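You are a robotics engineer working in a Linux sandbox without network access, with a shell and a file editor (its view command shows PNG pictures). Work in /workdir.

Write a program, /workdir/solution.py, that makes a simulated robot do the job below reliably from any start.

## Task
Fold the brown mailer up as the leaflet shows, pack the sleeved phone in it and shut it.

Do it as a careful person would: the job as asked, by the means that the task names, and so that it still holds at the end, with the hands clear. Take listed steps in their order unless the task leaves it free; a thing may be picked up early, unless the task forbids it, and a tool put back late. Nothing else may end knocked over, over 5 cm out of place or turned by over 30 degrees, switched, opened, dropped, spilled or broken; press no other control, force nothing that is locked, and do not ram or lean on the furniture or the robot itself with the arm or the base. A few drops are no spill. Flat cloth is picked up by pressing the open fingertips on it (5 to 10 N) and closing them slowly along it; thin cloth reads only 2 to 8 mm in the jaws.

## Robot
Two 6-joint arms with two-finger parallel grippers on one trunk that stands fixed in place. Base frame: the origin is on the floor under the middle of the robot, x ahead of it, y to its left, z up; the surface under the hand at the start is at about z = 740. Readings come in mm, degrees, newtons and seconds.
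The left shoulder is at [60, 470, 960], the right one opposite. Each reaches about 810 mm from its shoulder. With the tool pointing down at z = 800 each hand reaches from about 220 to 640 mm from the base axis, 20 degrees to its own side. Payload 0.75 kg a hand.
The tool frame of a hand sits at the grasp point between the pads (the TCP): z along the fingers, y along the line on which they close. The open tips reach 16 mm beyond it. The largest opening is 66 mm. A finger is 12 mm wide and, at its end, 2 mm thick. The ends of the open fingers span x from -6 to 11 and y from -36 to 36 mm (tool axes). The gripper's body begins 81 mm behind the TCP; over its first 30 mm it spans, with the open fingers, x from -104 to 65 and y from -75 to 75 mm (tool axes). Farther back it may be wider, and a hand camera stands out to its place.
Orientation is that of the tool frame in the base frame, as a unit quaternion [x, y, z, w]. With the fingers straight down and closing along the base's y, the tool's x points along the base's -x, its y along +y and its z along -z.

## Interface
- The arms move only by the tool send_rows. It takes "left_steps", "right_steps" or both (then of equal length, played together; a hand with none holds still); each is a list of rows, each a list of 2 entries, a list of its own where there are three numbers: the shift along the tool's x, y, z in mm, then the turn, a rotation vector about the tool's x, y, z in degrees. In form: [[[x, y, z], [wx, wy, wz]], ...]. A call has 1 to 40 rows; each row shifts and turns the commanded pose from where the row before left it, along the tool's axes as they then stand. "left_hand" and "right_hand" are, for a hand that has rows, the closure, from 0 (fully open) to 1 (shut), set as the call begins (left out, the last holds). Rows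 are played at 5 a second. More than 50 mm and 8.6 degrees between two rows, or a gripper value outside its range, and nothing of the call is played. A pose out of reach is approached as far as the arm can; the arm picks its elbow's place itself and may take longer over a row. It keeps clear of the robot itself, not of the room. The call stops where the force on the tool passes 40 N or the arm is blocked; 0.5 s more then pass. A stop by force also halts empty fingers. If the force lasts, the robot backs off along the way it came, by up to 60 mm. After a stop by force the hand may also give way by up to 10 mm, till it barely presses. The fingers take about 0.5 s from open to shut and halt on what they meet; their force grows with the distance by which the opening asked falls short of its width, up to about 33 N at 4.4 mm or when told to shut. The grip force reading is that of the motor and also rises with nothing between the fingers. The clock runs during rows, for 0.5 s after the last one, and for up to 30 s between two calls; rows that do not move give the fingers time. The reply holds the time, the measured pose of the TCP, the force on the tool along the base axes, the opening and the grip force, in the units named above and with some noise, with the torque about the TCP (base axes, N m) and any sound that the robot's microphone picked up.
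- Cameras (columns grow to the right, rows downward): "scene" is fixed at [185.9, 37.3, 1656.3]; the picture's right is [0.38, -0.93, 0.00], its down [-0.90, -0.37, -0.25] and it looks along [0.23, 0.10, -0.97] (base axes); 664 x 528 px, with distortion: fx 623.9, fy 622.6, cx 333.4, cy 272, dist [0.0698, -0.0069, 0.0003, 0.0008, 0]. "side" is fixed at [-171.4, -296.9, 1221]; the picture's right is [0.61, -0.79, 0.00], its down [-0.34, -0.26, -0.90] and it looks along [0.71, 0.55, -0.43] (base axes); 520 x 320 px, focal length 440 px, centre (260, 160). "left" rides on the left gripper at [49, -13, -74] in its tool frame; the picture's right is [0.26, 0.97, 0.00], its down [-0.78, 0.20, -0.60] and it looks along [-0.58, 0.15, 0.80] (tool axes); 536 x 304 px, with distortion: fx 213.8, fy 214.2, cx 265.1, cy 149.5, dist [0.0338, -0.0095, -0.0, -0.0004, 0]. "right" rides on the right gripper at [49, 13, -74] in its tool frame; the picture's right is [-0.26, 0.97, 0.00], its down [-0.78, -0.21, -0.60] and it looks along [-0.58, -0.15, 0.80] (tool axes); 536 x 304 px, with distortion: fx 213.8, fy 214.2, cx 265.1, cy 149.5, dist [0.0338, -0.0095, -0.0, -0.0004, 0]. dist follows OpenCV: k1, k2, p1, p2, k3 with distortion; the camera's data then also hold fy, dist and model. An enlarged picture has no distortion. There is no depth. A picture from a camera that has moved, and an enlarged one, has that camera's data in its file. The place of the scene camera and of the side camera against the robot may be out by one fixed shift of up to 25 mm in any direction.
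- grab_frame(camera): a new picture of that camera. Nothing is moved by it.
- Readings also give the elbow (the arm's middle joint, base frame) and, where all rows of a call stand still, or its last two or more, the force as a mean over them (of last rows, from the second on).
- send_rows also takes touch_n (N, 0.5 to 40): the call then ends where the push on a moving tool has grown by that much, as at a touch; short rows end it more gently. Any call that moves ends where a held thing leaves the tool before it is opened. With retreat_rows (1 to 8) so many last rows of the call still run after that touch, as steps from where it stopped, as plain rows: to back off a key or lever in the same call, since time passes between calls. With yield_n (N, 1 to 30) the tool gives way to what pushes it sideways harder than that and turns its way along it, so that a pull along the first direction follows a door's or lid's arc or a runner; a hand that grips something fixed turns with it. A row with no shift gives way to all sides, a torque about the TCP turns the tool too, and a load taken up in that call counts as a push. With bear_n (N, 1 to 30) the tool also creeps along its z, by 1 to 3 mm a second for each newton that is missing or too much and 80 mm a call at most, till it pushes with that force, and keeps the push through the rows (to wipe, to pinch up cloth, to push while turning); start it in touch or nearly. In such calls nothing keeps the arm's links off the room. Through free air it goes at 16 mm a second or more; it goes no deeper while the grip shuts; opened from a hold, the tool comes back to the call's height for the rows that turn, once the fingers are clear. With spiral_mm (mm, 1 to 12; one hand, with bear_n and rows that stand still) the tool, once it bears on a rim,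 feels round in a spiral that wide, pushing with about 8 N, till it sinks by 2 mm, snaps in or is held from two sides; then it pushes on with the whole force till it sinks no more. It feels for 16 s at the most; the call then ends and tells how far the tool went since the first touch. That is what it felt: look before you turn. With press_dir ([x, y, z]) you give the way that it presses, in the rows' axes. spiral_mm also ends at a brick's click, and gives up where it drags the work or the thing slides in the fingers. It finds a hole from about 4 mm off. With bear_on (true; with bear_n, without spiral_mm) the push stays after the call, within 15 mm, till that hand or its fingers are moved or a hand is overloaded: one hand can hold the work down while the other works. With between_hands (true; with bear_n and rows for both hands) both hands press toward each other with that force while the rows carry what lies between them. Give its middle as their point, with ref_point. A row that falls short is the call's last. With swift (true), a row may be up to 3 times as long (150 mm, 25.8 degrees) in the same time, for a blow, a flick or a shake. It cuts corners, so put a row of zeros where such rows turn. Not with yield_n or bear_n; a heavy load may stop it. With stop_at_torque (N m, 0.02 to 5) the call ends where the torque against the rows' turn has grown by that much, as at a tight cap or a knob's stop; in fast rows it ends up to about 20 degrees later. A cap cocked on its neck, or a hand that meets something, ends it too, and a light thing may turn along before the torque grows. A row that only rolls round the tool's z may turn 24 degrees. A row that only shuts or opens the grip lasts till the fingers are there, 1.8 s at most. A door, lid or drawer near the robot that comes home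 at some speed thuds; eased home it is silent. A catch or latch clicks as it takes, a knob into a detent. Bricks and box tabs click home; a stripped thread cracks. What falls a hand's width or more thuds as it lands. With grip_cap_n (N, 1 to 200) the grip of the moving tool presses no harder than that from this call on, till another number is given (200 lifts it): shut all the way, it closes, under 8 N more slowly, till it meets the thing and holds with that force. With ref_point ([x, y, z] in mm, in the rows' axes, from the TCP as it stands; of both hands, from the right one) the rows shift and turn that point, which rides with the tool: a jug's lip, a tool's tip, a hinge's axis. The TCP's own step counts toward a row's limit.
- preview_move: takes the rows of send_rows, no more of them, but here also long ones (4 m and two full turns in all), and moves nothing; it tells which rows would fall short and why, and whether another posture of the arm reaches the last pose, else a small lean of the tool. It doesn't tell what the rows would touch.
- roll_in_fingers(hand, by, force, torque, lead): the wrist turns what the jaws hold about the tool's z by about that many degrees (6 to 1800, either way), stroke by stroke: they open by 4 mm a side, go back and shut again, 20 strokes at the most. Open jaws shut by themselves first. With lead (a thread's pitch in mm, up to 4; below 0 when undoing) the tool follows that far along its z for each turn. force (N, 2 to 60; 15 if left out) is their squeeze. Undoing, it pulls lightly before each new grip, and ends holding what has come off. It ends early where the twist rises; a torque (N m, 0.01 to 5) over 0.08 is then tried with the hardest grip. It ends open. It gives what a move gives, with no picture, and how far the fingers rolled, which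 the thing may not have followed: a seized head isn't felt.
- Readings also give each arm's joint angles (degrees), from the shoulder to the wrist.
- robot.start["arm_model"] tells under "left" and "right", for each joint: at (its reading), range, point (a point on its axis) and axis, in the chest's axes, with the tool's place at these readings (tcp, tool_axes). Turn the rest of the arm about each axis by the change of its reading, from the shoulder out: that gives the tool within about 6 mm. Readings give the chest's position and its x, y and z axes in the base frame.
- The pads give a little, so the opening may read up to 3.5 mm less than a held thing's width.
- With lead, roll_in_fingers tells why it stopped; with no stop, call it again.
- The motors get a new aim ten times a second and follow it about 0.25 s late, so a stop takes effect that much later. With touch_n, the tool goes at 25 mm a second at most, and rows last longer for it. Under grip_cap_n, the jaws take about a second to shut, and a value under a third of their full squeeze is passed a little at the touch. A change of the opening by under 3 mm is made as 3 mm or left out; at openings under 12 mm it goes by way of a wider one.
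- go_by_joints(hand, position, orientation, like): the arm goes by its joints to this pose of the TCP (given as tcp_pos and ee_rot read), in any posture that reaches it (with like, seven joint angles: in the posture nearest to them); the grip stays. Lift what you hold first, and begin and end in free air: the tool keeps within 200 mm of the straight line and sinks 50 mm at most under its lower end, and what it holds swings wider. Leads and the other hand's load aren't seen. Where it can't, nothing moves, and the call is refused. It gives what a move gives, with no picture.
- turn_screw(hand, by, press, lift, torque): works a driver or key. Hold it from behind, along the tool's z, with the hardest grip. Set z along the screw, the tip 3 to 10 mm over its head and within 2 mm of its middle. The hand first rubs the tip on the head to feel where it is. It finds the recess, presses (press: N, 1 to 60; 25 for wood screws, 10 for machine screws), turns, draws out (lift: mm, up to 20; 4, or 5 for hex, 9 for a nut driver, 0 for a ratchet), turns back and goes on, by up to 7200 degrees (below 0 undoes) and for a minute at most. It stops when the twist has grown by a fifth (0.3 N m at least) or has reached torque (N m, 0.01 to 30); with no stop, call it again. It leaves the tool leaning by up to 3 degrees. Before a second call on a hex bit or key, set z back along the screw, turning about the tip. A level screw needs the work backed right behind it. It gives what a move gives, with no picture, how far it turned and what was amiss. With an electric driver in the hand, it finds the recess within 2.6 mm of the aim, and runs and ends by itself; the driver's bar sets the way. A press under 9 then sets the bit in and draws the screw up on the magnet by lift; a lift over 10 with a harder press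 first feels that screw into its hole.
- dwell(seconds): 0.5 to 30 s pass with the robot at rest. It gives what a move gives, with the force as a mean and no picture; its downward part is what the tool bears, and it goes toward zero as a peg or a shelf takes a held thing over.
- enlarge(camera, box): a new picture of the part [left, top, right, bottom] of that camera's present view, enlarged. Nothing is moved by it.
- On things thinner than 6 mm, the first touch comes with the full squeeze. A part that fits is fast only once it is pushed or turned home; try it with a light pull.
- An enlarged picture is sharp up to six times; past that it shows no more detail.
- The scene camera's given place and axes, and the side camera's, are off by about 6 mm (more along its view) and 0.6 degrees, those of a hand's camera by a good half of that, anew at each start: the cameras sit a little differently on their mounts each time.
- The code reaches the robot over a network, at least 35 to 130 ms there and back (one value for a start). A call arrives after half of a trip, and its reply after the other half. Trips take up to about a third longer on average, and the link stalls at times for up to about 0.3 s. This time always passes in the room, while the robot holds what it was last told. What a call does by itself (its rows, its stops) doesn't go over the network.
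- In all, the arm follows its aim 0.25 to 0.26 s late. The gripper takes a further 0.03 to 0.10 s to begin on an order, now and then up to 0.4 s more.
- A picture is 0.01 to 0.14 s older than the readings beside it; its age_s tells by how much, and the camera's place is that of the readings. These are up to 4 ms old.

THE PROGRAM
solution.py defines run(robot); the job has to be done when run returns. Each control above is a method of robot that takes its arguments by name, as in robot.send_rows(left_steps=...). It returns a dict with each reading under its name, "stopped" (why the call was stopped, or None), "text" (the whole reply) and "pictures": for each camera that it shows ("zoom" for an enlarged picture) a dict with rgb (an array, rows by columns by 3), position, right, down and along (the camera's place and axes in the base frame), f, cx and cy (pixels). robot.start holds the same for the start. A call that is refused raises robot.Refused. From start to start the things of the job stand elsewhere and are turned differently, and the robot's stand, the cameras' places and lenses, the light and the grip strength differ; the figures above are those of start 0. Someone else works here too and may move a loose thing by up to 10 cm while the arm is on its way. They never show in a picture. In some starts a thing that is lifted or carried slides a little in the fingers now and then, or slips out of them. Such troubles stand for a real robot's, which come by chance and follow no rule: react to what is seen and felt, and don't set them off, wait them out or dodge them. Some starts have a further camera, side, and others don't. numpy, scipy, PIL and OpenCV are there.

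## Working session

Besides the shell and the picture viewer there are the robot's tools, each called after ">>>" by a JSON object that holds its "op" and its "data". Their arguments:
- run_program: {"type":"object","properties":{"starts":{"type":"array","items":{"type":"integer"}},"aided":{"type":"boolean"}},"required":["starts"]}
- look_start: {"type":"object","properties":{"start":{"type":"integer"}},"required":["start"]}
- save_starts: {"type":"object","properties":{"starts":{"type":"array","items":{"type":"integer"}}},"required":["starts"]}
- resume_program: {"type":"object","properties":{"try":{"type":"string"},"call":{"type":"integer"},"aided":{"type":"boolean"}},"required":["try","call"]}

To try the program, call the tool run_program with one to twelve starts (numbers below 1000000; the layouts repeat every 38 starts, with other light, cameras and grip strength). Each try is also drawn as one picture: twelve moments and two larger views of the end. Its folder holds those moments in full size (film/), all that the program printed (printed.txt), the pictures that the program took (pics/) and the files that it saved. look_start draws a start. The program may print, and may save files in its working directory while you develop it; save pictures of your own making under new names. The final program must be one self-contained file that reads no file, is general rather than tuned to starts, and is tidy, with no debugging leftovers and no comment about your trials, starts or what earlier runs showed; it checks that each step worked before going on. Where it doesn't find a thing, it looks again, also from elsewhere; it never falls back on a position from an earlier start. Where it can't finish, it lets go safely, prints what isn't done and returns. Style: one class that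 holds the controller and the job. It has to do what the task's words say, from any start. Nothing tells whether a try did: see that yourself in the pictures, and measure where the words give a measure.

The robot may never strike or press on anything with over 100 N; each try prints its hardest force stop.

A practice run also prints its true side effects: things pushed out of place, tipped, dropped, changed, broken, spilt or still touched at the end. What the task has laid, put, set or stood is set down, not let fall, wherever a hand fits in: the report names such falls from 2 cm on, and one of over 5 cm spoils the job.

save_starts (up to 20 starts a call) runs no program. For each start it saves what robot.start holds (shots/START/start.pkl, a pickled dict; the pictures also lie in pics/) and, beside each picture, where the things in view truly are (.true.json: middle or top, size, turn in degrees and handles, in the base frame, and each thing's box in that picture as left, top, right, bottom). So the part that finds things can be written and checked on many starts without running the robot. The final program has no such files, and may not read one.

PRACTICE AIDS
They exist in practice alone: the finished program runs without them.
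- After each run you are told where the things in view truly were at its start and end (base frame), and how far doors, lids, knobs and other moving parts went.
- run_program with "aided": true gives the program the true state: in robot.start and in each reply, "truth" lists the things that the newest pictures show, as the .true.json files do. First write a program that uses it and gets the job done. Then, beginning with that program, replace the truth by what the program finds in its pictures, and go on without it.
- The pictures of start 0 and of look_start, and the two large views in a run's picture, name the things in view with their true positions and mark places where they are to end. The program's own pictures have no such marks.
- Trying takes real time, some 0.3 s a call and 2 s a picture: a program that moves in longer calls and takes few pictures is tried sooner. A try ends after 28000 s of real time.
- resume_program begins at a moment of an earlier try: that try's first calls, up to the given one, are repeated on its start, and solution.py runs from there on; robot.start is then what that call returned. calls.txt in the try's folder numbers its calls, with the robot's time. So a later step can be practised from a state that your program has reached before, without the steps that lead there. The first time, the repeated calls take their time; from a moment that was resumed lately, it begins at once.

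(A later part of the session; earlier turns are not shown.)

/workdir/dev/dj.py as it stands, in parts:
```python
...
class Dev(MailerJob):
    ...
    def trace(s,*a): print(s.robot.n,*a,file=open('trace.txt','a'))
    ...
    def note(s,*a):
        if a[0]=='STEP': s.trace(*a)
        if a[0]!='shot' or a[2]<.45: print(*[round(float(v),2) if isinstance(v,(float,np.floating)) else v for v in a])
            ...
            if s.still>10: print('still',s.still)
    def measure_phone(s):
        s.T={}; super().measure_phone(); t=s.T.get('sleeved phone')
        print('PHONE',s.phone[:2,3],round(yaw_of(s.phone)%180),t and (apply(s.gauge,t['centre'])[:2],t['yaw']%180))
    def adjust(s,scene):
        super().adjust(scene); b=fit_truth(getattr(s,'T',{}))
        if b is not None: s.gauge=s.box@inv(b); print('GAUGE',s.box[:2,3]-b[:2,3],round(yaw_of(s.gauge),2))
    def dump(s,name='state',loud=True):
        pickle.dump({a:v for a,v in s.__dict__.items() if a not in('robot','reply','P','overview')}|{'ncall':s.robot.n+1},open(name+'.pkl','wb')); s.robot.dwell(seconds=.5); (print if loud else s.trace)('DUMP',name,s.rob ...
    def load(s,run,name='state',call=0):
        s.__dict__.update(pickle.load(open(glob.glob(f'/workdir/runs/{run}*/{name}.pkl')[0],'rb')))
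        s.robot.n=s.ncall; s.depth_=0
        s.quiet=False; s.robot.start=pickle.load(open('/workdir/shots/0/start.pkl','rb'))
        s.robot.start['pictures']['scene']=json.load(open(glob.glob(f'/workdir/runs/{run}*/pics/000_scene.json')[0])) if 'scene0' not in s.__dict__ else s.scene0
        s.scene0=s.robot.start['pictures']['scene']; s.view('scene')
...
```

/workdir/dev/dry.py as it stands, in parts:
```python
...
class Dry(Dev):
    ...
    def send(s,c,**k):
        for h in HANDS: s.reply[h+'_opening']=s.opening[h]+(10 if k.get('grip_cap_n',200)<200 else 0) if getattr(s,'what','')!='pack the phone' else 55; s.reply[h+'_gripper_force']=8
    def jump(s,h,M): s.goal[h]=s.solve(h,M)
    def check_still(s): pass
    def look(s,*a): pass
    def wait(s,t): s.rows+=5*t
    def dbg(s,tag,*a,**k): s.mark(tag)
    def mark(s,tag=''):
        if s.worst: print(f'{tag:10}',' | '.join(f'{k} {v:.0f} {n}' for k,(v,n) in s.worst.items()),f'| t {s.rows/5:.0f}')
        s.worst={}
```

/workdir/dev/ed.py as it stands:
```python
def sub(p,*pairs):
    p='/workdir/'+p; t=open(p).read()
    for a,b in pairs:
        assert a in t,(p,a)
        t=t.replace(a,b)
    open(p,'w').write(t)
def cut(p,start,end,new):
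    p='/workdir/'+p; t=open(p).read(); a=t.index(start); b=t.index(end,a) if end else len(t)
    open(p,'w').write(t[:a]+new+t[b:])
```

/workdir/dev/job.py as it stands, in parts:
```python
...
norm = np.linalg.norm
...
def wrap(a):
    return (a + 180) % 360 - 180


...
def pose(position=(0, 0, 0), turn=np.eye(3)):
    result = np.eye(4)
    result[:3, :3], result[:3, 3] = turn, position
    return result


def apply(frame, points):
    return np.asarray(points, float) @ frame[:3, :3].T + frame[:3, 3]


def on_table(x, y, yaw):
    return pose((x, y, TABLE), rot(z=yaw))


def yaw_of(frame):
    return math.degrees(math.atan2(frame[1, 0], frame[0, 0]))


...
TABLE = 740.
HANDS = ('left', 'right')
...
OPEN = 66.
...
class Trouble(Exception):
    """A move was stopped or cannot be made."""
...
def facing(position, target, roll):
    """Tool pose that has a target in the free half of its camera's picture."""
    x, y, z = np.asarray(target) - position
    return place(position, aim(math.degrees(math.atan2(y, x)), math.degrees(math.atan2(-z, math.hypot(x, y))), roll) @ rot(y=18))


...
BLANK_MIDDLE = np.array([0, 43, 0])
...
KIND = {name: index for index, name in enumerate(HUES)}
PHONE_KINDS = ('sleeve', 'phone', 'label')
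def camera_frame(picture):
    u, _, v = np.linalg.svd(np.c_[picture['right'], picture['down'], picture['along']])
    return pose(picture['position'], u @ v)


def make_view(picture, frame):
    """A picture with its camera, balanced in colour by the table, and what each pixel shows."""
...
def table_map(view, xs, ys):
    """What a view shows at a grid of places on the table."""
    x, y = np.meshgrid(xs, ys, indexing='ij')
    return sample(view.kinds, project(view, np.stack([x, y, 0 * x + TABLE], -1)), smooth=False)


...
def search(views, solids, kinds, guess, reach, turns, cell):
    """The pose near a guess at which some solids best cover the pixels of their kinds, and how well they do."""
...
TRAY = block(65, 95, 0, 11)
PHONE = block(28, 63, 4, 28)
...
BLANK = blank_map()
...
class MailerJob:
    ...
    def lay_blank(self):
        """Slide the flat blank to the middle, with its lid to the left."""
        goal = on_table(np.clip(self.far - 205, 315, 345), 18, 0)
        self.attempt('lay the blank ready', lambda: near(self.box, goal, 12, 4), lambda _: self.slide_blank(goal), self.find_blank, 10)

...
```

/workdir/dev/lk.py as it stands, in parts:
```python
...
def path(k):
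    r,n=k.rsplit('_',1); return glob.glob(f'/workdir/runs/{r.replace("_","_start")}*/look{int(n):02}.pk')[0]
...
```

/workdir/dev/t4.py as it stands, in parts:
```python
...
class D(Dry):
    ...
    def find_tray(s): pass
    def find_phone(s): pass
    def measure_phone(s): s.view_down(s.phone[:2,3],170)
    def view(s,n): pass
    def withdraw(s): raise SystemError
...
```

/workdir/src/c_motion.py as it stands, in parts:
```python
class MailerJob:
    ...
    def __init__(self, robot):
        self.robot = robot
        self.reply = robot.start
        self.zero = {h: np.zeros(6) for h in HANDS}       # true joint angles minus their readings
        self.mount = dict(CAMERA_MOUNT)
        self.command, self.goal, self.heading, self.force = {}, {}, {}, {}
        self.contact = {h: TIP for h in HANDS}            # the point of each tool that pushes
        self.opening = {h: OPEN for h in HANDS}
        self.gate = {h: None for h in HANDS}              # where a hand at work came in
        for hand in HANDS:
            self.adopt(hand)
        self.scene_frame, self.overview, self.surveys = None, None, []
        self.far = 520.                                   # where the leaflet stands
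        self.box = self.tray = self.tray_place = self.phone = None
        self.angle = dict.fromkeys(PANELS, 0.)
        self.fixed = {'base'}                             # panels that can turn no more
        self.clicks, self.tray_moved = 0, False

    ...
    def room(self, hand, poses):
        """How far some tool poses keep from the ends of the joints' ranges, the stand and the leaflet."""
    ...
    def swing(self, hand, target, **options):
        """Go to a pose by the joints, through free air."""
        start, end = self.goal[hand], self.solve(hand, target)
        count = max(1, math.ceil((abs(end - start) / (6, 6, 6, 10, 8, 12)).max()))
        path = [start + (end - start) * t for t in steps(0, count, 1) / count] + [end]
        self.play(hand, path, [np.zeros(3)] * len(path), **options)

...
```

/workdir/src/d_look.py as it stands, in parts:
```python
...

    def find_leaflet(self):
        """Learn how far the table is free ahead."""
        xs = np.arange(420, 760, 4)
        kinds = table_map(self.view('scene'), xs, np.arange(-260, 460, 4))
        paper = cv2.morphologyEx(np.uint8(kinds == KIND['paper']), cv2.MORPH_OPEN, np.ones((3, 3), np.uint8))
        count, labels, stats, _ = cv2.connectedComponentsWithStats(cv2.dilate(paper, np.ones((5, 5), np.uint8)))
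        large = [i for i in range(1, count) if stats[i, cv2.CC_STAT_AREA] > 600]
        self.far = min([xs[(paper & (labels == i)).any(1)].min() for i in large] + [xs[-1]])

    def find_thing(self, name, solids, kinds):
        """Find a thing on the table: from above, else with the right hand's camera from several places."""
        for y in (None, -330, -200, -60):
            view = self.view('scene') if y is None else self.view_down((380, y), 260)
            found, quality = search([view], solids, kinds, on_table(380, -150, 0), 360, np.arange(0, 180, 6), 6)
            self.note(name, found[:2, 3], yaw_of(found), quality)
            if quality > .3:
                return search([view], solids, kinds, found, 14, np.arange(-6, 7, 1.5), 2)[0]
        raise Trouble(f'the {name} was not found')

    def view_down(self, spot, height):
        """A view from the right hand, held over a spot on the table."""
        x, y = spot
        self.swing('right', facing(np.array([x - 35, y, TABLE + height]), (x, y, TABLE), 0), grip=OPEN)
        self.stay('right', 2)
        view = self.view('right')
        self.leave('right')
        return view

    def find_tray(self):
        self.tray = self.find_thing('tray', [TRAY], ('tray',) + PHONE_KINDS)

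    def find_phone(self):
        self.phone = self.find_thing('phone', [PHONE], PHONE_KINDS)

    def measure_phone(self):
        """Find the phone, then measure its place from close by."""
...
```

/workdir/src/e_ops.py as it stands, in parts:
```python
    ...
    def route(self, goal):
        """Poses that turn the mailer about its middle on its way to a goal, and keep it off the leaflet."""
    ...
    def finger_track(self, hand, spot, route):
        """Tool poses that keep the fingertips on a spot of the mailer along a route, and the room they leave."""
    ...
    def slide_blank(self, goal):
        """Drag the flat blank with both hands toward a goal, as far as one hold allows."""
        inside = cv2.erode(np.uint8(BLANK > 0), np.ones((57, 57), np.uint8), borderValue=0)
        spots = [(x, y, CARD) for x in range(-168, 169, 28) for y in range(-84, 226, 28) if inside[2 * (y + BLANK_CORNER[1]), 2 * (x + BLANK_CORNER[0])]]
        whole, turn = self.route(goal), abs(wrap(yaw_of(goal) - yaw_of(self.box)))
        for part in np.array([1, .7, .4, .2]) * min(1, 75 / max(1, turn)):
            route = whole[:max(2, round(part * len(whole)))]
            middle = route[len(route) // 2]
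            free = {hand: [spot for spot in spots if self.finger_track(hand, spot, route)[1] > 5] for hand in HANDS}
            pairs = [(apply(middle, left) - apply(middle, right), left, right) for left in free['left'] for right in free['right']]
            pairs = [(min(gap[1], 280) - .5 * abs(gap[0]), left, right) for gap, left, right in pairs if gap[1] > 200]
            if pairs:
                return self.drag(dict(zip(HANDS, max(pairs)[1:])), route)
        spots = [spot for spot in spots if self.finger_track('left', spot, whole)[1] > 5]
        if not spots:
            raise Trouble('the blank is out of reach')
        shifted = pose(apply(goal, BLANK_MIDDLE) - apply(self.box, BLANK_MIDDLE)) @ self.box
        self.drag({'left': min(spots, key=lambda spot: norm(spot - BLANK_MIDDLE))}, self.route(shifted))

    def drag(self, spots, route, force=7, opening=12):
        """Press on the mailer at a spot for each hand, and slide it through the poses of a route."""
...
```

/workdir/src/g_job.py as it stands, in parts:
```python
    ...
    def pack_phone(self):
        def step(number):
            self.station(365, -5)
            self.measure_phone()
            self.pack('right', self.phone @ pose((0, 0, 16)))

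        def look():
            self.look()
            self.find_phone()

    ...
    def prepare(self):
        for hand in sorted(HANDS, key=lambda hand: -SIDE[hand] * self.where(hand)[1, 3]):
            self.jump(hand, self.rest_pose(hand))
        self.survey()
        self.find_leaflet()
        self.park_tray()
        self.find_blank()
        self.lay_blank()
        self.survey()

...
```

View /tmp/o.png

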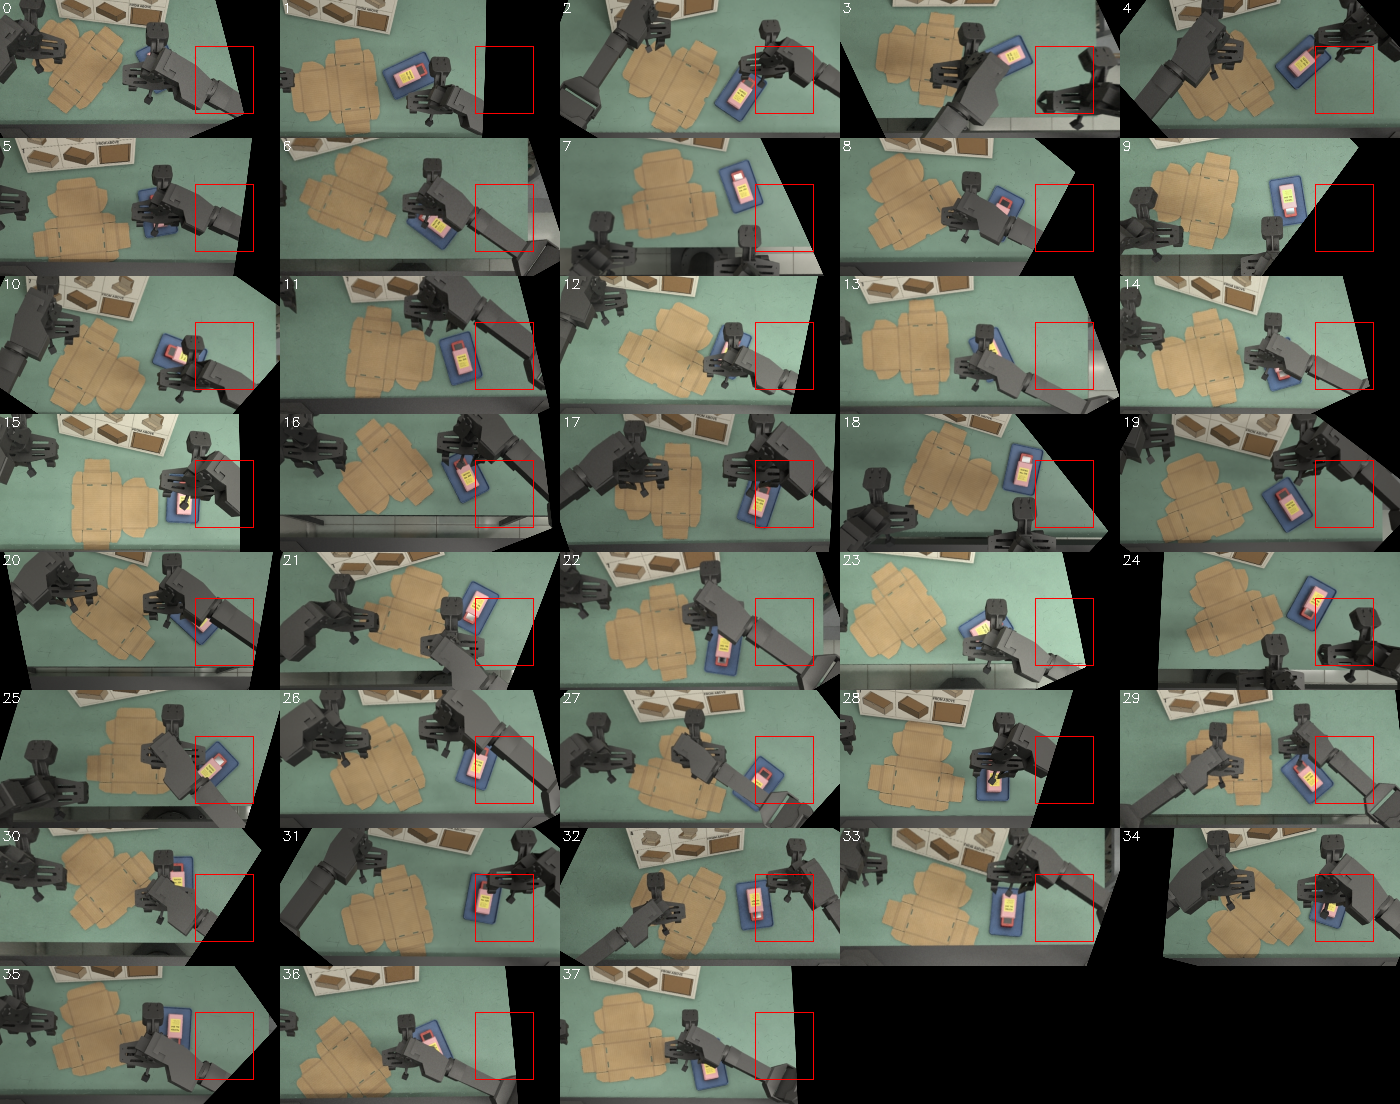

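```bash
cd /workdir/dev; python3 - <<'E'
from ed import *
cut('src/d_look.py',"    def find_leaflet","        paper =",'''    def find_limits(self):
        """Learn where the table begins, and how far it is free ahead."""
        view, xs, ys = self.view('scene'), np.arange(420, 760, 4), np.arange(-260, 460, 4)
        self.edge = 160 + 4 * np.argmax((table_map(view, range(160, 320, 4), ys) == KIND['table']).sum(1) > 25)
        kinds = table_map(view, xs, ys)
''')
sub('src/g_job.py',("self.find_leaflet()","self.find_limits()"))
sub('src/c_motion.py',("        self.far = 520.                                   # where the leaflet stands\n","        self.edge, self.far = 270, 520                    # where the table begins and the leaflet stands\n"))
sub('src/e_ops.py',("""            free = {hand: [spot for spot in spots if self.finger_track(hand, spot, route)[1] > 5] for hand in HANDS}
""","""            free = {hand: usable(hand, route) for hand in HANDS}
"""),("""        spots = [spot for spot in spots if self.finger_track('left', spot, whole)[1] > 5]
        if not spots:
            raise Trouble('the blank is out of reach')
        shifted = pose(apply(goal, BLANK_MIDDLE) - apply(self.box, BLANK_MIDDLE)) @ self.box
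        self.drag({'left': min(spots, key=lambda spot: norm(spot - BLANK_MIDDLE))}, self.route(shifted))
""","""        route = self.route(pose(apply(goal, BLANK_MIDDLE) - apply(self.box, BLANK_MIDDLE)) @ self.box)
        choices = [(norm(spot - BLANK_MIDDLE), hand, spot) for hand in HANDS for spot in usable(hand, route)]
        if not choices:
            raise Trouble('the blank is out of reach')
        _, hand, spot = min(choices)
        self.drag({hand: spot}, route)
"""),("""        inside = cv2.erode(np.uint8(BLANK > 0)""","""        def usable(hand, route):
            return [spot for spot in spots if min(apply(box, spot)[0] for box in route) > self.edge + 20
                    and self.finger_track(hand, spot, route)[1] > 5]

        inside = cv2.erode(np.uint8(BLANK > 0)"""))
cut('src/d_look.py',"    def find_thing","    def view_down",'''    def find_thing(self, name, solids, kinds, height):
        """Find a thing on the table: from above, else with the right hand's camera from
        several places. Given a height, the hand then measures its place from there."""
        for y in (None, -330, -200, -60, 100):
            view = self.view('scene') if y is None else self.view_down((380, y), 260)
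            found, quality = search([view], solids, kinds, on_table(380, -150, 0), 360, np.arange(0, 180, 6), 6)
            if quality > .3 and height:
                view = self.view_down(found[:2, 3], height)
                found, quality = search([view], solids, kinds, found, 80, np.arange(-90, 90, 4), 4)
            self.note(name, found[:2, 3], yaw_of(found), quality)
            if quality > .3:
                return search([view], solids, kinds, found, 6, np.arange(-4, 5), 1)[0]
        raise Trouble(f'the {name} was not found')

''')
cut('src/d_look.py',"    def find_tray","    def look(",'''    def find_tray(self):
        self.tray = self.find_thing('tray', [TRAY], ('tray',) + PHONE_KINDS, 250)

    def find_phone(self, height=None):
        self.phone = self.find_thing('phone', [PHONE], PHONE_KINDS, height)

''')
sub('src/g_job.py',("self.measure_phone()","self.find_phone(170)"))
sub('src/d_look.py',("""        self.swing('right', facing(np.array([x - 35, y, TABLE + height]), (x, y, TABLE), 0), grip=OPEN)
""","""        above = np.array([np.clip(x - 35, 270, self.far - 60), min(y, 0), TABLE + height])
        self.swing('right', facing(above, (x, y, TABLE), 0), grip=OPEN)
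"""))
cut('dev/dj.py',"    def measure_phone","    def adjust",'''    def find_thing(s,name,so,k,h):
        s.T={}; f=super().find_thing(name,so,k,h); t=s.T.get('sleeved phone' if name=='phone' else 'blue parts tray')
        if t and h: print('  true',(f[:2,3]-apply(s.gauge,t['centre'])[:2]),round(wrap(2*(yaw_of(f)-t['yaw']))/2))
        return f
''')
E
cat > t10.py <<'E'
from dry import *
o=[]
for n in range(38):
    st=pickle.load(open(f'/workdir/shots/{n}/start.pkl','rb')); P=st['pictures']['scene']; v=make_view(P,camera_frame(P))
    j=Dry(np.eye(4)); j.view=lambda n:v; j.find_limits(); o.append((n,int(j.edge),int(j.far)))
print(o)
j.far=520
for x,y in itertools.product((280,380,450,540),(-360,-200,-60,0,100)):
    r=[]
    for h in (170,250):
        above = np.array([np.clip(x - 35, 270, j.far - 60), min(y, 0), TABLE + h]); r.append(round(j.room('right',[facing(above,(x,y,TABLE),0)])))
    print((x,y),r,end='; ')
E
python3 t10.py; cat t3.py
```

```text
[(0, 204, 604), (1, 160, 572), (2, 172, 584), (3, 228, 676), (4, 188, 588), (5, 204, 568), (6, 196, 632), (7, 264, 652), (8, 208, 628), (9, 236, 664), (10, 160, 528), (11, 212, 600), (12, 188, 624), (13, 180, 596), (14, 176, 552), (15, 160, 536), (16, 212, 756), (17, 184, 616), (18, 208, 612), (19, 188, 556), (20, 208, 672), (21, 220, 596), (22, 164, 568), (23, 208, 676), (24, 232, 640), (25, 232, 640), (26, 208, 644), (27, 172, 576), (28, 200, 556), (29, 168, 588), (30, 240, 676), (31, 188, 604), (32, 176, 548), (33, 232, 528), (34, 184, 608), (35, 188, 640), (36, 180, 588), (37, 176, 576)]
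(280, -360) [52, 35]; (280, -200) [51, 36]; (280, -60) [42, 28]; (280, 0) [30, 17]; (280, 100) [45, 36]; (380, -360) [57, 38]; (380, -200) [53, 35]; (380, -60) [36, 23]; (380, 0) [22, -99]; (380, 100) [39, 30]; (450, -360) [53, 34]; (450, -200) [46, 29]; (450, -60) [24, -99]; (450, 0) [-99, -99]; (450, 100) [29, -99]; (540, -360) [49, 42]; (540, -200) [47, 35]; (540, -60) [25, -99]; (540, 0) [-99, -99]; (540, 100) [27, -99]; from dry import *
import json,time
def layout(i):
    s=pickle.load(open(f'/workdir/shots/{i}/start.pkl','rb')); T={}
    for f in glob.glob(f'/workdir/shots/{i}/pics/*.true.json'):
        for t in json.load(open(f))['things']: T[t['name']]=t
    B=fit_truth(T); p=s['pictures']['scene']; v=make_view(p,camera_frame(p))
    b,q=search([v],mailer_solids({}),('card',),on_table(380,100,0),300,np.arange(0,360,4),6); flat=dict.fromkeys(PANELS,0.)
    b2,*_=fit([v],b,flat,dict(box=(20,5),camera=(.1,.01)),(8,4,2,2)); v.frame=B@inv(b2)@v.frame; ph=T['sleeved phone']
    return B,on_table(*ph['centre'][:2],ph['yaw']),v
if __name__=='__main__':
  for i in map(int,sys.argv[1:]) if (sys:=__import__('sys')).argv[1:] else range(38):
    B,tr,v=layout(i); j=Dry(B); j.every=3; j.view=lambda n:v; j.dbg=lambda *a:0; j.note=lambda *a:0; j.find_leaflet(); o=f'{i} far {j.far} '
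    j.find_blank=lambda:v; n={h:0 for h in HANDS}
    def loc(h): n[h]+=1; return [(h,0,0)]
    j.locate_camera=loc; j.adjust=lambda s:0; j.survey(); j.mark(o+str(list(n.values())))
    j.tray=j.phone=tr; j.find_tray=j.find_phone=lambda:0; carry=j.carry
    def c2(h,spot,az,route,*a): carry(h,spot,az,route,*a); j.tray=route[-1]
    j.carry=c2; j.park_tray(); j.mark('  tray'); drag=j.drag; L=[]
    def d2(spots,route,*a): drag(spots,route,*a); j.box=route[-1]; L.append((len(spots),round(yaw_of(j.box)),round(min(apply(r,np.vstack(mailer_solids({})))[:,0].min() for r in route))))
    j.drag=d2; j.lay_blank(); j.mark(f'  {L}')
```

```bash
cd /workdir/dev; python3 - <<'E'
from ed import *
sub('src/d_look.py',("np.clip(x - 35, 270, self.far - 60), min(y, 0), TABLE + height","np.clip(x - 35, 270, 410), min(y, -110), TABLE + height"),("PHONE_KINDS, 250)","PHONE_KINDS, 230)"),("(380, y), 260)","(380, y), 240)"))
sub('dev/t3.py',("find_leaflet","find_limits"))
sub('dev/t4.py',("    def find_phone(s): pass\n    def measure_phone(s): s.view_down(s.phone[:2,3],170)\n","    def find_phone(s,h=None): h and s.view_down(s.phone[:2,3],170)\n"))
E
python3 - <<'E'
import sys; sys.path.insert(0,'/workdir/dev')
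from dry import *
j=Dry(np.eye(4)); j.far=520
print(min((round(j.room('right',[facing(np.array([np.clip(x - 35, 270, 410), min(y, -110), TABLE + h]),(x,y,TABLE),0)])),x,y,h) for x,y,h in itertools.product((250,280,380,450,540),(-400,-200,-110,-60,0,100),(170,240))))
E
time python3 t3.py 2>&1 | grep '^  \[' | cut -c1-200
```

```text
(13, 540, 100, 170)
real	0m1.459s
user	0m1.532s
sys	0m0.108s
```

```bash
cd /workdir/dev; python3 t3.py 0 2>&1 | tail -8
```

```text
    ~~~~~~~~~~~~^^^^^^^^^^^^^^^^^^^^^^^^^^^^^^^^^^^^^^^^^^^^^^^^^^^^^^^^^^^^^^^^^^^^^^^^^^^^^^^^^^^^^^^
  File "/workdir/dev/dj.py", line 95, in attempt
    if not was and not s.depth_: s.dump(what.replace(' ','_'),False)
                                 ~~~~~~^^^^^^^^^^^^^^^^^^^^^^^^^^^^^
  File "/workdir/dev/dj.py", line 76, in dump
    pickle.dump({a:v for a,v in s.__dict__.items() if a not in('robot','reply','P','overview')}|{'ncall':s.robot.n+1},open(name+'.pkl','wb')); s.robot.dwell(seconds=.5); (print if loud else s.trace)('DUMP',name,s.robot.n)
    ~~~~~~~~~~~^^^^^^^^^^^^^^^^^^^^^^^^^^^^^^^^^^^^^^^^^^^^^^^^^^^^^^^^^^^^^^^^^^^^^^^^^^^^^^^^^^^^^^^^^^^^^^^^^^^^^^^^^^^^^^^^^^^^^^^^^^^^^^
_pickle.PicklingError: Can't pickle <function <lambda> at 0x7fab433bc0e0>: attribute lookup <lambda> on __main__ failed
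```

```bash
cd /workdir/dev; rm -f *.pkl; python3 - <<'E'
from ed import *
sub('dev/dry.py',("    def check_still(s): pass\n","    def check_still(s): pass\n    def dump(s,*a): pass\n    def trace(s,*a): pass\n"))
E
time python3 t3.py 2>&1 | grep '^  \[\|Error\|Trouble' | cut -c1-200
```

```text
    raise Trouble(f'could not {what}')
job.Trouble: could not lay the blank ready
real	0m6.238s
user	0m6.326s
sys	0m0.080s
```

```bash
cd /workdir/dev; python3 - <<'E'
from ed import *
sub('dev/t3.py',("    j.drag=d2; j.lay_blank(); j.mark(f'  {L}')","""    j.drag=d2
    try: j.lay_blank()
    except Trouble: print('  [FAIL',L)
    j.mark(f'  [{i} e{j.edge} {round(yaw_of(B))} {L}')"""))
E
python3 t3.py 0 2>&1 | tail -12 | cut -c1-300
```

```text
lay the blank ready: 'left_ft_force'
lay the blank ready: 'left_ft_force'
lay the blank ready: 'left_ft_force'
lay the blank ready: 'left_ft_force'
lay the blank ready: 'left_ft_force'
lay the blank ready: 'left_ft_force'
lay the blank ready: 'left_ft_force'
lay the blank ready: 'left_ft_force'
lay the blank ready: 'left_ft_force'
lay the blank ready: 'left_ft_force'
  [FAIL []
  [0 e184 -38 [] fing 30 l: | body 30 l: | tab 81 l: | slab 167 l: | -x -591 l: | lee 24 l:j5 | hands 99 l: | t 144
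```

```bash
cd /workdir/dev; python3 - <<'E'
from ed import *
sub('dev/dry.py',("s.reply[h+'_gripper_force']=8","s.reply[h+'_gripper_force']=8; s.reply[h+'_ft_force']=np.array([0,0,30.])"),("else 55;","else 55; s.reply[h+'_opening']=s.reply[h+'_opening'] or 2;"))
sub('dev/t3.py',("j.mark(f'  [{i} e","j.worst={k:v for k,v in j.worst.items() if k in('slab','lee','hands')}; j.mark(f'  [{i} e"))
E
time python3 t3.py 2>&1 | grep '^  \[\|Error\|Trouble\|ready' | cut -c1-200
```

```text
  [0 e184 -38 [(2, 0, 155)] slab 79 l: | lee 6 r:j5 | hands 99 l: | t 85
  [1 e176 7 [(2, 6, 177), (2, 2, 161), (2, 0, 155)] slab 64 r: | lee 5 l:j5 | hands 99 l: | t 143
  [2 e192 -28 [(2, 0, 155)] slab 77 l: | lee 11 l:j5 | hands 99 l: | t 75
  [3 e228 -8 [(2, -7, 247), (2, 0, 155)] slab 43 r: | lee 6 r:j2 | hands 99 l: | t 104
  [4 e180 33 [(2, 0, 155)] slab 73 r: | lee 9 l:j5 | hands 99 l: | t 74
  [5 e184 -84 [(2, -9, 123), (2, 0, 136)] slab 65 r: | lee 6 r:j2 | hands 99 l: | t 105
  [6 e196 -113 [(2, -39, 183), (2, 0, 154)] slab 50 l: | lee 10 l:j5 | hands 99 l: | t 110
  [7 e276 -81 [(2, -6, 156), (2, 0, 155)] slab 70 l: | lee 7 l:j2 | hands 99 l: | t 112
  [8 e176 -60 [(2, 0, 153)] slab 107 l: | lee 8 r:j2 | hands 99 l: | t 88
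  [9 e276 -11 [(2, -9, 271), (2, -3, 188), (2, 0, 155)] slab 89 r: | lee 6 r:j5 | hands 99 l: | t 134
  [10 e176 151 [(2, 77, 146), (2, 3, 144)] slab 25 r: | lee 5 l:j5 | hands 89 l: | t 116
  [11 e192 172 [(2, 98, 145), (2, 24, 142), (2, 0, 155)] slab 25 r: | lee 8 l:j5 | hands 98 l: | t 144
  [12 e176 -116 [(2, -42, 156), (2, 0, 143)] slab 41 r: | lee 10 l:j5 | hands 99 l: | t 114
  [13 e172 3 [(2, 1, 174), (2, 0, 155)] slab 82 r: | lee 7 r:j2 | hands 99 l: | t 106
  [14 e192 13 [(2, 0, 155)] slab 44 r: | lee 5 l:j5 | hands 99 l: | t 79
  [15 e172 180 [(2, 108, 135), (2, 33, 135), (2, 0, 150)] slab 30 r: | lee 5 l:j5 | hands 99 l: | t 139
  [16 e188 40 [(2, 0, 155)] slab 48 r: | lee 8 r:j2 | hands 99 l: | t 80
  [17 e184 -2 [(2, 0, 155)] slab 122 l: | lee 16 l:j5 | hands 99 l: | t 71
  [18 e176 156 [(2, 83, 182), (2, 9, 163), (2, 0, 155)] slab 32 l: | lee 7 l:j5 | hands 99 l: | t 136
  [19 e188 -69 [(2, 0, 133)] slab 77 r: | lee 13 r:j5 | hands 99 l: | t 79
  [20 e188 -128 [(2, -53, 198), (2, 0, 151)] slab 64 l: | lee 11 r:j2 | hands 99 l: | t 116
  [21 e224 -109 [(2, -35, 171), (2, 0, 153)] slab 79 l: | lee 7 l:j5 | hands 99 l: | t 111
  [22 e180 8 [(2, 0, 155)] slab 78 r: | lee 9 l:j5 | hands 99 l: | t 74
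  [23 e228 36 [(2, 29, 278), (2, 18, 232), (2, 0, 155)] slab 50 r: | lee 6 r:j5 | hands 99 l: | t 128
  [24 e220 -67 [(2, 0, 155)] slab 106 l: | lee 8 l:j2 | hands 99 l: | t 84
  [25 e220 -91 [(2, -18, 153), (2, 0, 152)] slab 95 l: | lee 10 l:j2 | hands 99 l: | t 107
  [26 e188 25 [(2, 0, 155)] slab 73 r: | lee 6 l:j5 | hands 99 l: | t 71
  [27 e184 -106 [(2, -32, 143), (2, 0, 141)] slab 53 r: | lee 11 l:j5 | hands 99 l: | t 104
  [28 e196 -98 [(2, -24, 142), (2, 0, 142)] slab 74 r: | lee 9 r:j2 | hands 99 l: | t 111
  [29 e188 2 [(2, 0, 155)] slab 122 l: | lee 7 r:j2 | hands 99 l: | t 79
  [30 e224 -49 [(2, 0, 155)] slab 109 l: | lee 12 r:j2 | hands 99 l: | t 85
  [31 e180 14 [(2, 0, 155)] slab 114 l: | lee 11 l:j5 | hands 91 l: | t 65
  [32 e176 -25 [(2, 0, 149)] slab 98 l: | lee 13 l:j5 | hands 99 l: | t 66
  [33 e200 -108 [(2, -35, 111), (2, 0, 108)] slab 26 r: | lee 8 l:j5 | hands 99 l: | t 107
  [34 e176 48 [(2, 0, 155)] slab 44 l: | lee 12 l:j5 | hands 99 l: | t 77
  [35 e172 -74 [(2, 0, 153)] slab 103 l: | lee 12 r:j5 | hands 99 l: | t 84
  [36 e180 37 [(2, 23, 123), (2, 0, 144)] slab 64 r: | lee 5 l:j5 | hands 96 l: | t 115
  [37 e192 -83 [(2, -9, 151), (2, 0, 151)] slab 78 l: | lee 10 l:j5 | hands 99 l: | t 109
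real	1m14.135s
user	1m13.835s
sys	0m0.425s
```

>>> {"op": "run_program", "data": {"starts": [47,48,49,50], "aided": true}}

```text
start 47: the program ran to its end; ended at 1771 s after 945 calls; force stops 0; side effects: rb tray was pushed out of place; picture: runs/086_start47/film.png
truly, at the start (base frame, mm): brown mailer middle [490.0, 187.0, 741.0], turned -11.0 degrees; sleeved phone middle [485.0, -127.0, 756.0], turned 99.0 degrees; brown mailer inside top [490.0, 191.0, 743.0], turned -11.0 degrees; brown mailer left wall top middle [351.0, 215.0, 741.0], turned to 0.0 degrees (shut 90.0, open 0.0); brown mailer left outer wall middle [376.0, 210.0, 741.0], turned to 0.0 degrees (shut 90.0, open 0.0); brown mailer left inner wall middle [326.0, 220.0, 741.0], turned to 0.0 degrees (shut 90.0, open 0.0); brown mailer left front ear middle [364.0, 135.0, 741.0], turned to -0.0 degrees (shut 90.0, open 0.0); brown mailer left back ear middle [394.0, 283.0, 741.0], turned to 0.0 degrees (shut 90.0, open 0.0); blue parts tray middle [485.0, -127.0, 745.0], turned 99.0 degrees; brown mailer front wall middle [475.0, 112.0, 741.0], turned to 0.0 degrees (shut 90.0, open 0.0); brown mailer back wall middle [505.0, 262.0, 741.0], turned to -0.0 degrees (shut 90.0, open 0.0); brown mailer left lid wing middle [424.0, 357.0, 741.0], turned to 0.0 degrees (shut 90.0, open 0.0); brown mailer lid middle [520.0, 335.0, 741.0], turned to -0.0 degrees (shut 90.0, open 0.0); brown mailer right outer wall middle [603.0, 164.0, 741.0], turned to 0.0 degrees (shut 90.0, open 0.0); brown mailer right front ear middle [586.0, 91.0, 741.0], turned to -0.0 degrees (shut 90.0, open 0.0); brown mailer right back ear middle [615.0, 238.0, 741.0], turned to 0.0 degrees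 (shut 90.0, open 0.0)
truly, at the end (base frame, mm): brown mailer middle [351.0, -3.0, 741.0], turned -88.0 degrees; sleeved phone middle [404.0, -301.0, 756.0], turned 100.0 degrees; brown mailer inside top [355.0, -3.0, 743.0], turned -88.0 degrees; blue parts tray middle [404.0, -299.0, 745.0], turned 100.0 degrees; brown mailer left inner wall middle [348.0, 132.0, 777.0], turned to 75.7 degrees (shut 90.0, open 0.0); brown mailer right lid wing middle [406.0, -100.0, 841.0], turned to 0.2 degrees (shut 90.0, open 0.0); brown mailer left wall top middle [347.0, 137.0, 754.0], turned to 19.5 degrees (shut 90.0, open 0.0); brown mailer left lid wing middle [401.0, 96.0, 841.0], turned to -1.3 degrees (shut 90.0, open 0.0); brown mailer right wall top middle [354.0, -94.0, 786.0], turned to 94.2 degrees (shut 90.0, open 0.0); brown mailer right front ear middle [323.0, -94.0, 762.0], turned to 89.5 degrees (shut 90.0, open 0.0); brown mailer left front ear middle [318.0, 89.0, 762.0], turned to 80.4 degrees (shut 90.0, open 0.0); brown mailer right outer wall middle [354.0, -97.0, 764.0], turned to 89.4 degrees (shut 90.0, open 0.0); brown mailer left outer wall middle [348.0, 112.0, 747.0], turned to 13.5 degrees (shut 90.0, open 0.0); brown mailer right inner wall middle [354.0, -90.0, 764.0], turned to 84.8 degrees (shut 90.0, open 0.0); brown mailer right back ear middle [384.0, -93.0, 762.0], turned to 89.5 degrees (shut 90.0, open 0.0); brown mailer left back ear middle [380.0, 91.0, 762.0], turned to 80.9 degrees (shut 90.0, open 0.0)
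truly, parts that move: brown mailer left wall top turns from 90 (shut) to 0 (open) degrees: 0 at the start, -7.5 to 98.5 on the way, 19.5 at the end; brown mailer left outer wall turns from 90 (shut) to 0 (open) degrees: 0 at the start, -0.3 to 90.7 on the way, 13.5 at the end; brown mailer left inner wall turns from 90 (shut) to 0 (open) degrees: 0 at the start, 0 to 129.2 on the way, 75.7 at the end; brown mailer left front ear turns from 90 (shut) to 0 (open) degrees: -0 at the start, -35.8 to 150.2 on the way, 80.4 at the end; brown mailer left back ear turns from 90 (shut) to 0 (open) degrees: 0 at the start, -26.1 to 143.5 on the way, 80.9 at the end; brown mailer front wall turns from 90 (shut) to 0 (open) degrees: 0 at the start, -0.3 to 148.3 on the way, 90.8 at the end; brown mailer back wall turns from 90 (shut) to 0 (open) degrees: -0 at the start, -0.1 to 147.2 on the way, 90.9 at the end; brown mailer left lid wing turns from 90 (shut) to 0 (open) degrees: 0 at the start, -1.5 to 0.2 on the way, -1.3 at the end
['STEP lay the blank ready 1', 'STEP lay the blank ready 2', 'STEP lay the blank ready 3', 'STEP latch the left side wall 1', 'STEP latch the left side wall 2', 'STEP latch the left side wall 3', 'STEP latch the left side wall 4', 'STEP latch the left side wall 5', 'NOT DONE could not latch the left side wall'] 1033

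start 48: the program ran to its end; ended at 1885 s after 967 calls; force stops 0; side effects: rb tray was pushed out of place; picture: runs/086_start48/film.png
truly, at the start (base frame, mm): brown mailer middle [381.0, 214.0, 741.0], turned 151.0 degrees; sleeved phone middle [416.0, -163.0, 756.0], turned -21.0 degrees; brown mailer inside top [379.0, 210.0, 743.0], turned 151.0 degrees; brown mailer tuck flap middle [273.0, 19.0, 741.0], turned to -0.0 degrees (shut 90.0, open 0.0); brown mailer lid middle [307.0, 82.0, 741.0], turned to -0.0 degrees (shut 90.0, open 0.0); brown mailer right front ear middle [319.0, 335.0, 741.0], turned to -0.0 degrees (shut 90.0, open 0.0); brown mailer left lid wing middle [392.0, 32.0, 741.0], turned to 0.0 degrees (shut 90.0, open 0.0); brown mailer front wall middle [418.0, 281.0, 741.0], turned to 0.0 degrees (shut 90.0, open 0.0); brown mailer right lid wing middle [221.0, 127.0, 741.0], turned to 0.0 degrees (shut 90.0, open 0.0); brown mailer back wall middle [344.0, 147.0, 741.0], turned to -0.0 degrees (shut 90.0, open 0.0); blue parts tray middle [416.0, -163.0, 745.0], turned -21.0 degrees; brown mailer right outer wall middle [280.0, 270.0, 741.0], turned to 0.0 degrees (shut 90.0, open 0.0); brown mailer left back ear middle [443.0, 93.0, 741.0], turned to 0.0 degrees (shut 90.0, open 0.0); brown mailer right wall top middle [257.0, 283.0, 741.0], turned to 0.0 degrees (shut 90.0, open 0.0); brown mailer right inner wall middle [235.0, 295.0, 741.0], turned to 0.0 degrees (shut 90.0, open 0.0); brown mailer left front ear middle [516.0, 225.0, 741.0], turned to -0.0 degrees (shut 90.0, open 0.0)
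truly, at the end (base frame, mm): brown mailer middle [356.0, 9.0, 741.0], turned -89.0 degrees; sleeved phone middle [400.0, -336.0, 756.0], turned -22.0 degrees; brown mailer inside top [359.0, 9.0, 743.0], turned -89.0 degrees; brown mailer left inner wall middle [352.0, 148.0, 771.0], turned to 75.0 degrees (shut 90.0, open 0.0); blue parts tray middle [399.0, -335.0, 745.0], turned -22.0 degrees; brown mailer left lid wing middle [405.0, 108.0, 841.0], turned to -1.3 degrees (shut 90.0, open 0.0); brown mailer left wall top middle [352.0, 150.0, 748.0], turned to 23.5 degrees (shut 90.0, open 0.0); brown mailer left front ear middle [321.0, 107.0, 762.0], turned to 68.8 degrees (shut 90.0, open 0.0); brown mailer left outer wall middle [353.0, 125.0, 744.0], turned to 6.2 degrees (shut 90.0, open 0.0); brown mailer right lid wing middle [410.0, -87.0, 841.0], turned to 0.1 degrees (shut 90.0, open 0.0); brown mailer right wall top middle [358.0, -81.0, 787.0], turned to 90.3 degrees (shut 90.0, open 0.0); brown mailer right front ear middle [327.0, -82.0, 762.0], turned to 89.5 degrees (shut 90.0, open 0.0); brown mailer left back ear middle [384.0, 101.0, 762.0], turned to 88.5 degrees (shut 90.0, open 0.0); brown mailer right outer wall middle [358.0, -84.0, 764.0], turned to 89.4 degrees (shut 90.0, open 0.0); brown mailer right inner wall middle [358.0, -77.0, 764.0], turned to 88.8 degrees (shut 90.0, open 0.0); brown mailer right back ear middle [388.0, -80.0, 762.0], turned to 89.5 degrees (shut 90.0, open 0.0)
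truly, parts that move: brown mailer tuck flap turns from 90 (shut) to 0 (open) degrees: -0 at the start, -0 to 35.9 on the way, 17.3 at the end; brown mailer lid turns from 90 (shut) to 0 (open) degrees: -0 at the start, -0.7 to 13.5 on the way, 0.1 at the end; brown mailer right front ear turns from 90 (shut) to 0 (open) degrees: -0 at the start, -37 to 150.5 on the way, 89.5 at the end; brown mailer left lid wing turns from 90 (shut) to 0 (open) degrees: 0 at the start, -2 to 0.3 on the way, -1.3 at the end; brown mailer front wall turns from 90 (shut) to 0 (open) degrees: 0 at the start, 0 to 148.6 on the way, 90.6 at the end; brown mailer right lid wing turns from 90 (shut) to 0 (open) degrees: 0 at the start, 0 to 0.2 on the way, 0.1 at the end; brown mailer back wall turns from 90 (shut) to 0 (open) degrees: -0 at the start, -0 to 146.3 on the way, 91.1 at the end; brown mailer right outer wall turns from 90 (shut) to 0 (open) degrees: 0 at the start, -0.2 to 90.6 on the way, 89.4 at the end
['STEP lay the blank ready 1', 'STEP lay the blank ready 2', 'STEP latch the left side wall 1', 'STEP latch the left side wall 2', 'STEP latch the left side wall 3', 'STEP latch the left side wall 4', 'STEP latch the left side wall 5', 'NOT DONE could not latch the left side wall'] 1092

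start 49: the program ran to its end; ended at 1649 s after 890 calls; force stops 1, the hardest at 40 N; side effects: rb tray was pushed out of place; picture: runs/086_start49/film.png
truly, at the start (base frame, mm): brown mailer middle [364.0, 196.0, 741.0], turned 172.0 degrees; sleeved phone middle [343.0, -150.0, 756.0], turned -74.0 degrees; brown mailer inside top [363.0, 192.0, 743.0], turned 172.0 degrees; brown mailer front wall middle [375.0, 272.0, 741.0], turned to 0.0 degrees (shut 90.0, open 0.0); brown mailer left front ear middle [487.0, 255.0, 741.0], turned to -0.0 degrees (shut 90.0, open 0.0); brown mailer right front ear middle [263.0, 287.0, 741.0], turned to -0.0 degrees (shut 90.0, open 0.0); brown mailer tuck flap middle [332.0, -24.0, 741.0], turned to -0.0 degrees (shut 90.0, open 0.0); brown mailer left outer wall middle [479.0, 180.0, 741.0], turned to 0.0 degrees (shut 90.0, open 0.0); brown mailer left wall top middle [504.0, 176.0, 741.0], turned to 0.0 degrees (shut 90.0, open 0.0); brown mailer lid middle [342.0, 46.0, 741.0], turned to -0.0 degrees (shut 90.0, open 0.0); brown mailer right lid wing middle [245.0, 58.0, 741.0], turned to 0.0 degrees (shut 90.0, open 0.0); blue parts tray middle [343.0, -150.0, 745.0], turned -74.0 degrees; brown mailer left inner wall middle [529.0, 172.0, 741.0], turned to 0.0 degrees (shut 90.0, open 0.0); brown mailer right outer wall middle [249.0, 213.0, 741.0], turned to 0.0 degrees (shut 90.0, open 0.0); brown mailer right wall top middle [224.0, 217.0, 741.0], turned to 0.0 degrees (shut 90.0, open 0.0); brown mailer left lid wing middle [439.0, 30.0, 741.0], turned to 0.0 degrees (shut 90.0, open 0.0)
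truly, at the end (base frame, mm): brown mailer middle [350.0, 9.0, 741.0], turned -93.0 degrees; sleeved phone middle [356.0, -314.0, 756.0], turned -75.0 degrees; brown mailer inside top [354.0, 9.0, 743.0], turned -93.0 degrees; blue parts tray middle [356.0, -313.0, 745.0], turned -75.0 degrees; brown mailer left inner wall middle [359.0, 176.0, 743.0], turned to -0.1 degrees (shut 90.0, open 0.0); brown mailer right inner wall middle [344.0, -105.0, 792.0], turned to 67.8 degrees (shut 90.0, open 0.0); brown mailer right wall top middle [343.0, -120.0, 773.0], turned to 28.6 degrees (shut 90.0, open 0.0); brown mailer left wall top middle [358.0, 151.0, 742.0], turned to 0.2 degrees (shut 90.0, open 0.0); brown mailer left lid wing middle [416.0, 104.0, 841.0], turned to 0.2 degrees (shut 90.0, open 0.0); brown mailer left front ear middle [324.0, 101.0, 763.0], turned to 89.2 degrees (shut 90.0, open 0.0); brown mailer right lid wing middle [405.0, -92.0, 841.0], turned to 0.2 degrees (shut 90.0, open 0.0); brown mailer left outer wall middle [357.0, 125.0, 742.0], turned to 0.9 degrees (shut 90.0, open 0.0); brown mailer right outer wall middle [344.0, -101.0, 756.0], turned to 39.5 degrees (shut 90.0, open 0.0); brown mailer right front ear middle [314.0, -80.0, 763.0], turned to 87.9 degrees (shut 90.0, open 0.0); brown mailer left back ear middle [387.0, 97.0, 764.0], turned to 89.4 degrees (shut 90.0, open 0.0); brown mailer right back ear middle [377.0, -84.0, 764.0], turned to 85.0 degrees (shut 90.0, open 0.0)
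truly, parts that move: brown mailer front wall turns from 90 (shut) to 0 (open) degrees: 0 at the start, 0 to 150.7 on the way, 89.8 at the end; brown mailer left front ear turns from 90 (shut) to 0 (open) degrees: -0 at the start, -45.7 to 151.8 on the way, 89.2 at the end; brown mailer right front ear turns from 90 (shut) to 0 (open) degrees: -0 at the start, -45.7 to 149.2 on the way, 87.9 at the end; brown mailer tuck flap turns from 90 (shut) to 0 (open) degrees: -0 at the start, -0 to 37.2 on the way, 18.3 at the end; brown mailer left outer wall turns from 90 (shut) to 0 (open) degrees: 0 at the start, -0.1 to 4.6 on the way, 0.9 at the end; brown mailer left wall top turns from 90 (shut) to 0 (open) degrees: 0 at the start, 0 to 0.5 on the way, 0.2 at the end; brown mailer lid turns from 90 (shut) to 0 (open) degrees: -0 at the start, -5.9 to 13.9 on the way, -0.8 at the end; brown mailer right lid wing turns from 90 (shut) to 0 (open) degrees: 0 at the start, -0.1 to 7.3 on the way, 0.2 at the end
['STEP lay the blank ready 1', 'STEP lay the blank ready 2', 'STEP latch the right side wall 1', 'STEP latch the right side wall 2', 'STEP latch the right side wall 3', 'STEP latch the right side wall 4', 'STEP latch the right side wall 5', 'NOT DONE could not latch the right side wall'] 967

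start 50: the program ran to its end; ended at 1615 s after 854 calls; force stops 2, the hardest at 40 N; side effects: rb tray was pushed out of place; picture: runs/086_start50/film.png
truly, at the start (base frame, mm): brown mailer middle [338.0, 155.0, 741.0], turned -116.0 degrees; sleeved phone middle [385.0, -94.0, 756.0], turned -112.0 degrees; brown mailer inside top [341.0, 153.0, 743.0], turned -116.0 degrees; brown mailer left outer wall middle [390.0, 259.0, 741.0], turned to 0.0 degrees (shut 90.0, open 0.0); brown mailer left wall top middle [401.0, 282.0, 741.0], turned to 0.0 degrees (shut 90.0, open 0.0); brown mailer left front ear middle [321.0, 289.0, 741.0], turned to -0.0 degrees (shut 90.0, open 0.0); brown mailer left inner wall middle [412.0, 304.0, 741.0], turned to 0.0 degrees (shut 90.0, open 0.0); brown mailer right inner wall middle [263.0, 5.0, 741.0], turned to 0.0 degrees (shut 90.0, open 0.0); brown mailer right wall top middle [275.0, 28.0, 741.0], turned to 0.0 degrees (shut 90.0, open 0.0); brown mailer right outer wall middle [286.0, 51.0, 741.0], turned to 0.0 degrees (shut 90.0, open 0.0); brown mailer right back ear middle [355.0, 20.0, 741.0], turned to 0.0 degrees (shut 90.0, open 0.0); brown mailer left back ear middle [456.0, 222.0, 741.0], turned to 0.0 degrees (shut 90.0, open 0.0); brown mailer front wall middle [270.0, 189.0, 741.0], turned to 0.0 degrees (shut 90.0, open 0.0); blue parts tray middle [385.0, -94.0, 745.0], turned -112.0 degrees; brown mailer right front ear middle [220.0, 87.0, 741.0], turned to -0.0 degrees (shut 90.0, open 0.0); brown mailer back wall middle [406.0, 120.0, 741.0], turned to -0.0 degrees (shut 90.0, open 0.0)
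truly, at the end (base frame, mm): brown mailer middle [349.0, 31.0, 741.0], turned -90.0 degrees; sleeved phone middle [386.0, -318.0, 756.0], turned -111.0 degrees; brown mailer inside top [353.0, 31.0, 743.0], turned -90.0 degrees; blue parts tray middle [386.0, -317.0, 745.0], turned -111.0 degrees; brown mailer left inner wall middle [350.0, 198.0, 742.0], turned to -0.0 degrees (shut 90.0, open 0.0); brown mailer left lid wing middle [410.0, 128.0, 841.0], turned to 0.1 degrees (shut 90.0, open 0.0); brown mailer left wall top middle [350.0, 173.0, 742.0], turned to 0.1 degrees (shut 90.0, open 0.0); brown mailer left front ear middle [318.0, 121.0, 764.0], turned to 90.8 degrees (shut 90.0, open 0.0); brown mailer right inner wall middle [348.0, -96.0, 791.0], turned to -7.2 degrees (shut 90.0, open 0.0); brown mailer left outer wall middle [350.0, 147.0, 742.0], turned to 0.7 degrees (shut 90.0, open 0.0); brown mailer right wall top middle [348.0, -101.0, 766.0], turned to 78.9 degrees (shut 90.0, open 0.0); brown mailer left back ear middle [382.0, 122.0, 764.0], turned to 87.4 degrees (shut 90.0, open 0.0); brown mailer right lid wing middle [409.0, -67.0, 841.0], turned to 0.2 degrees (shut 90.0, open 0.0); brown mailer right outer wall middle [349.0, -82.0, 752.0], turned to 28.3 degrees (shut 90.0, open 0.0); brown mailer right front ear middle [317.0, -60.0, 764.0], turned to 87.5 degrees (shut 90.0, open 0.0); brown mailer tuck flap middle [407.0, 30.0, 909.0], turned to 19.5 degrees (shut 90.0, open 0.0)
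truly, parts that move: brown mailer left outer wall turns from 90 (shut) to 0 (open) degrees: 0 at the start, 0 to 3 on the way, 0.7 at the end; brown mailer left wall top turns from 90 (shut) to 0 (open) degrees: 0 at the start, 0 to 0.4 on the way, 0.1 at the end; brown mailer left front ear turns from 90 (shut) to 0 (open) degrees: -0 at the start, -27.9 to 156.4 on the way, 90.8 at the end; brown mailer left inner wall turns from 90 (shut) to 0 (open) degrees: 0 at the start, 0 to 0 on the way, -0 at the end; brown mailer right inner wall turns from 90 (shut) to 0 (open) degrees: 0 at the start, -17.4 to 131 on the way, -7.2 at the end; brown mailer right wall top turns from 90 (shut) to 0 (open) degrees: 0 at the start, -0.5 to 140.4 on the way, 78.9 at the end; brown mailer right outer wall turns from 90 (shut) to 0 (open) degrees: 0 at the start, -0.2 to 91.9 on the way, 28.3 at the end; brown mailer right back ear turns from 90 (shut) to 0 (open) degrees: 0 at the start, -27.8 to 146.9 on the way, 83 at the end
['STEP lay the blank ready 1', 'STEP latch the right side wall 1', 'STEP latch the right side wall 2', 'STEP latch the right side wall 3', 'STEP latch the right side wall 4', 'STEP latch the right side wall 5', 'NOT DONE could not latch the right side wall'] 946
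```

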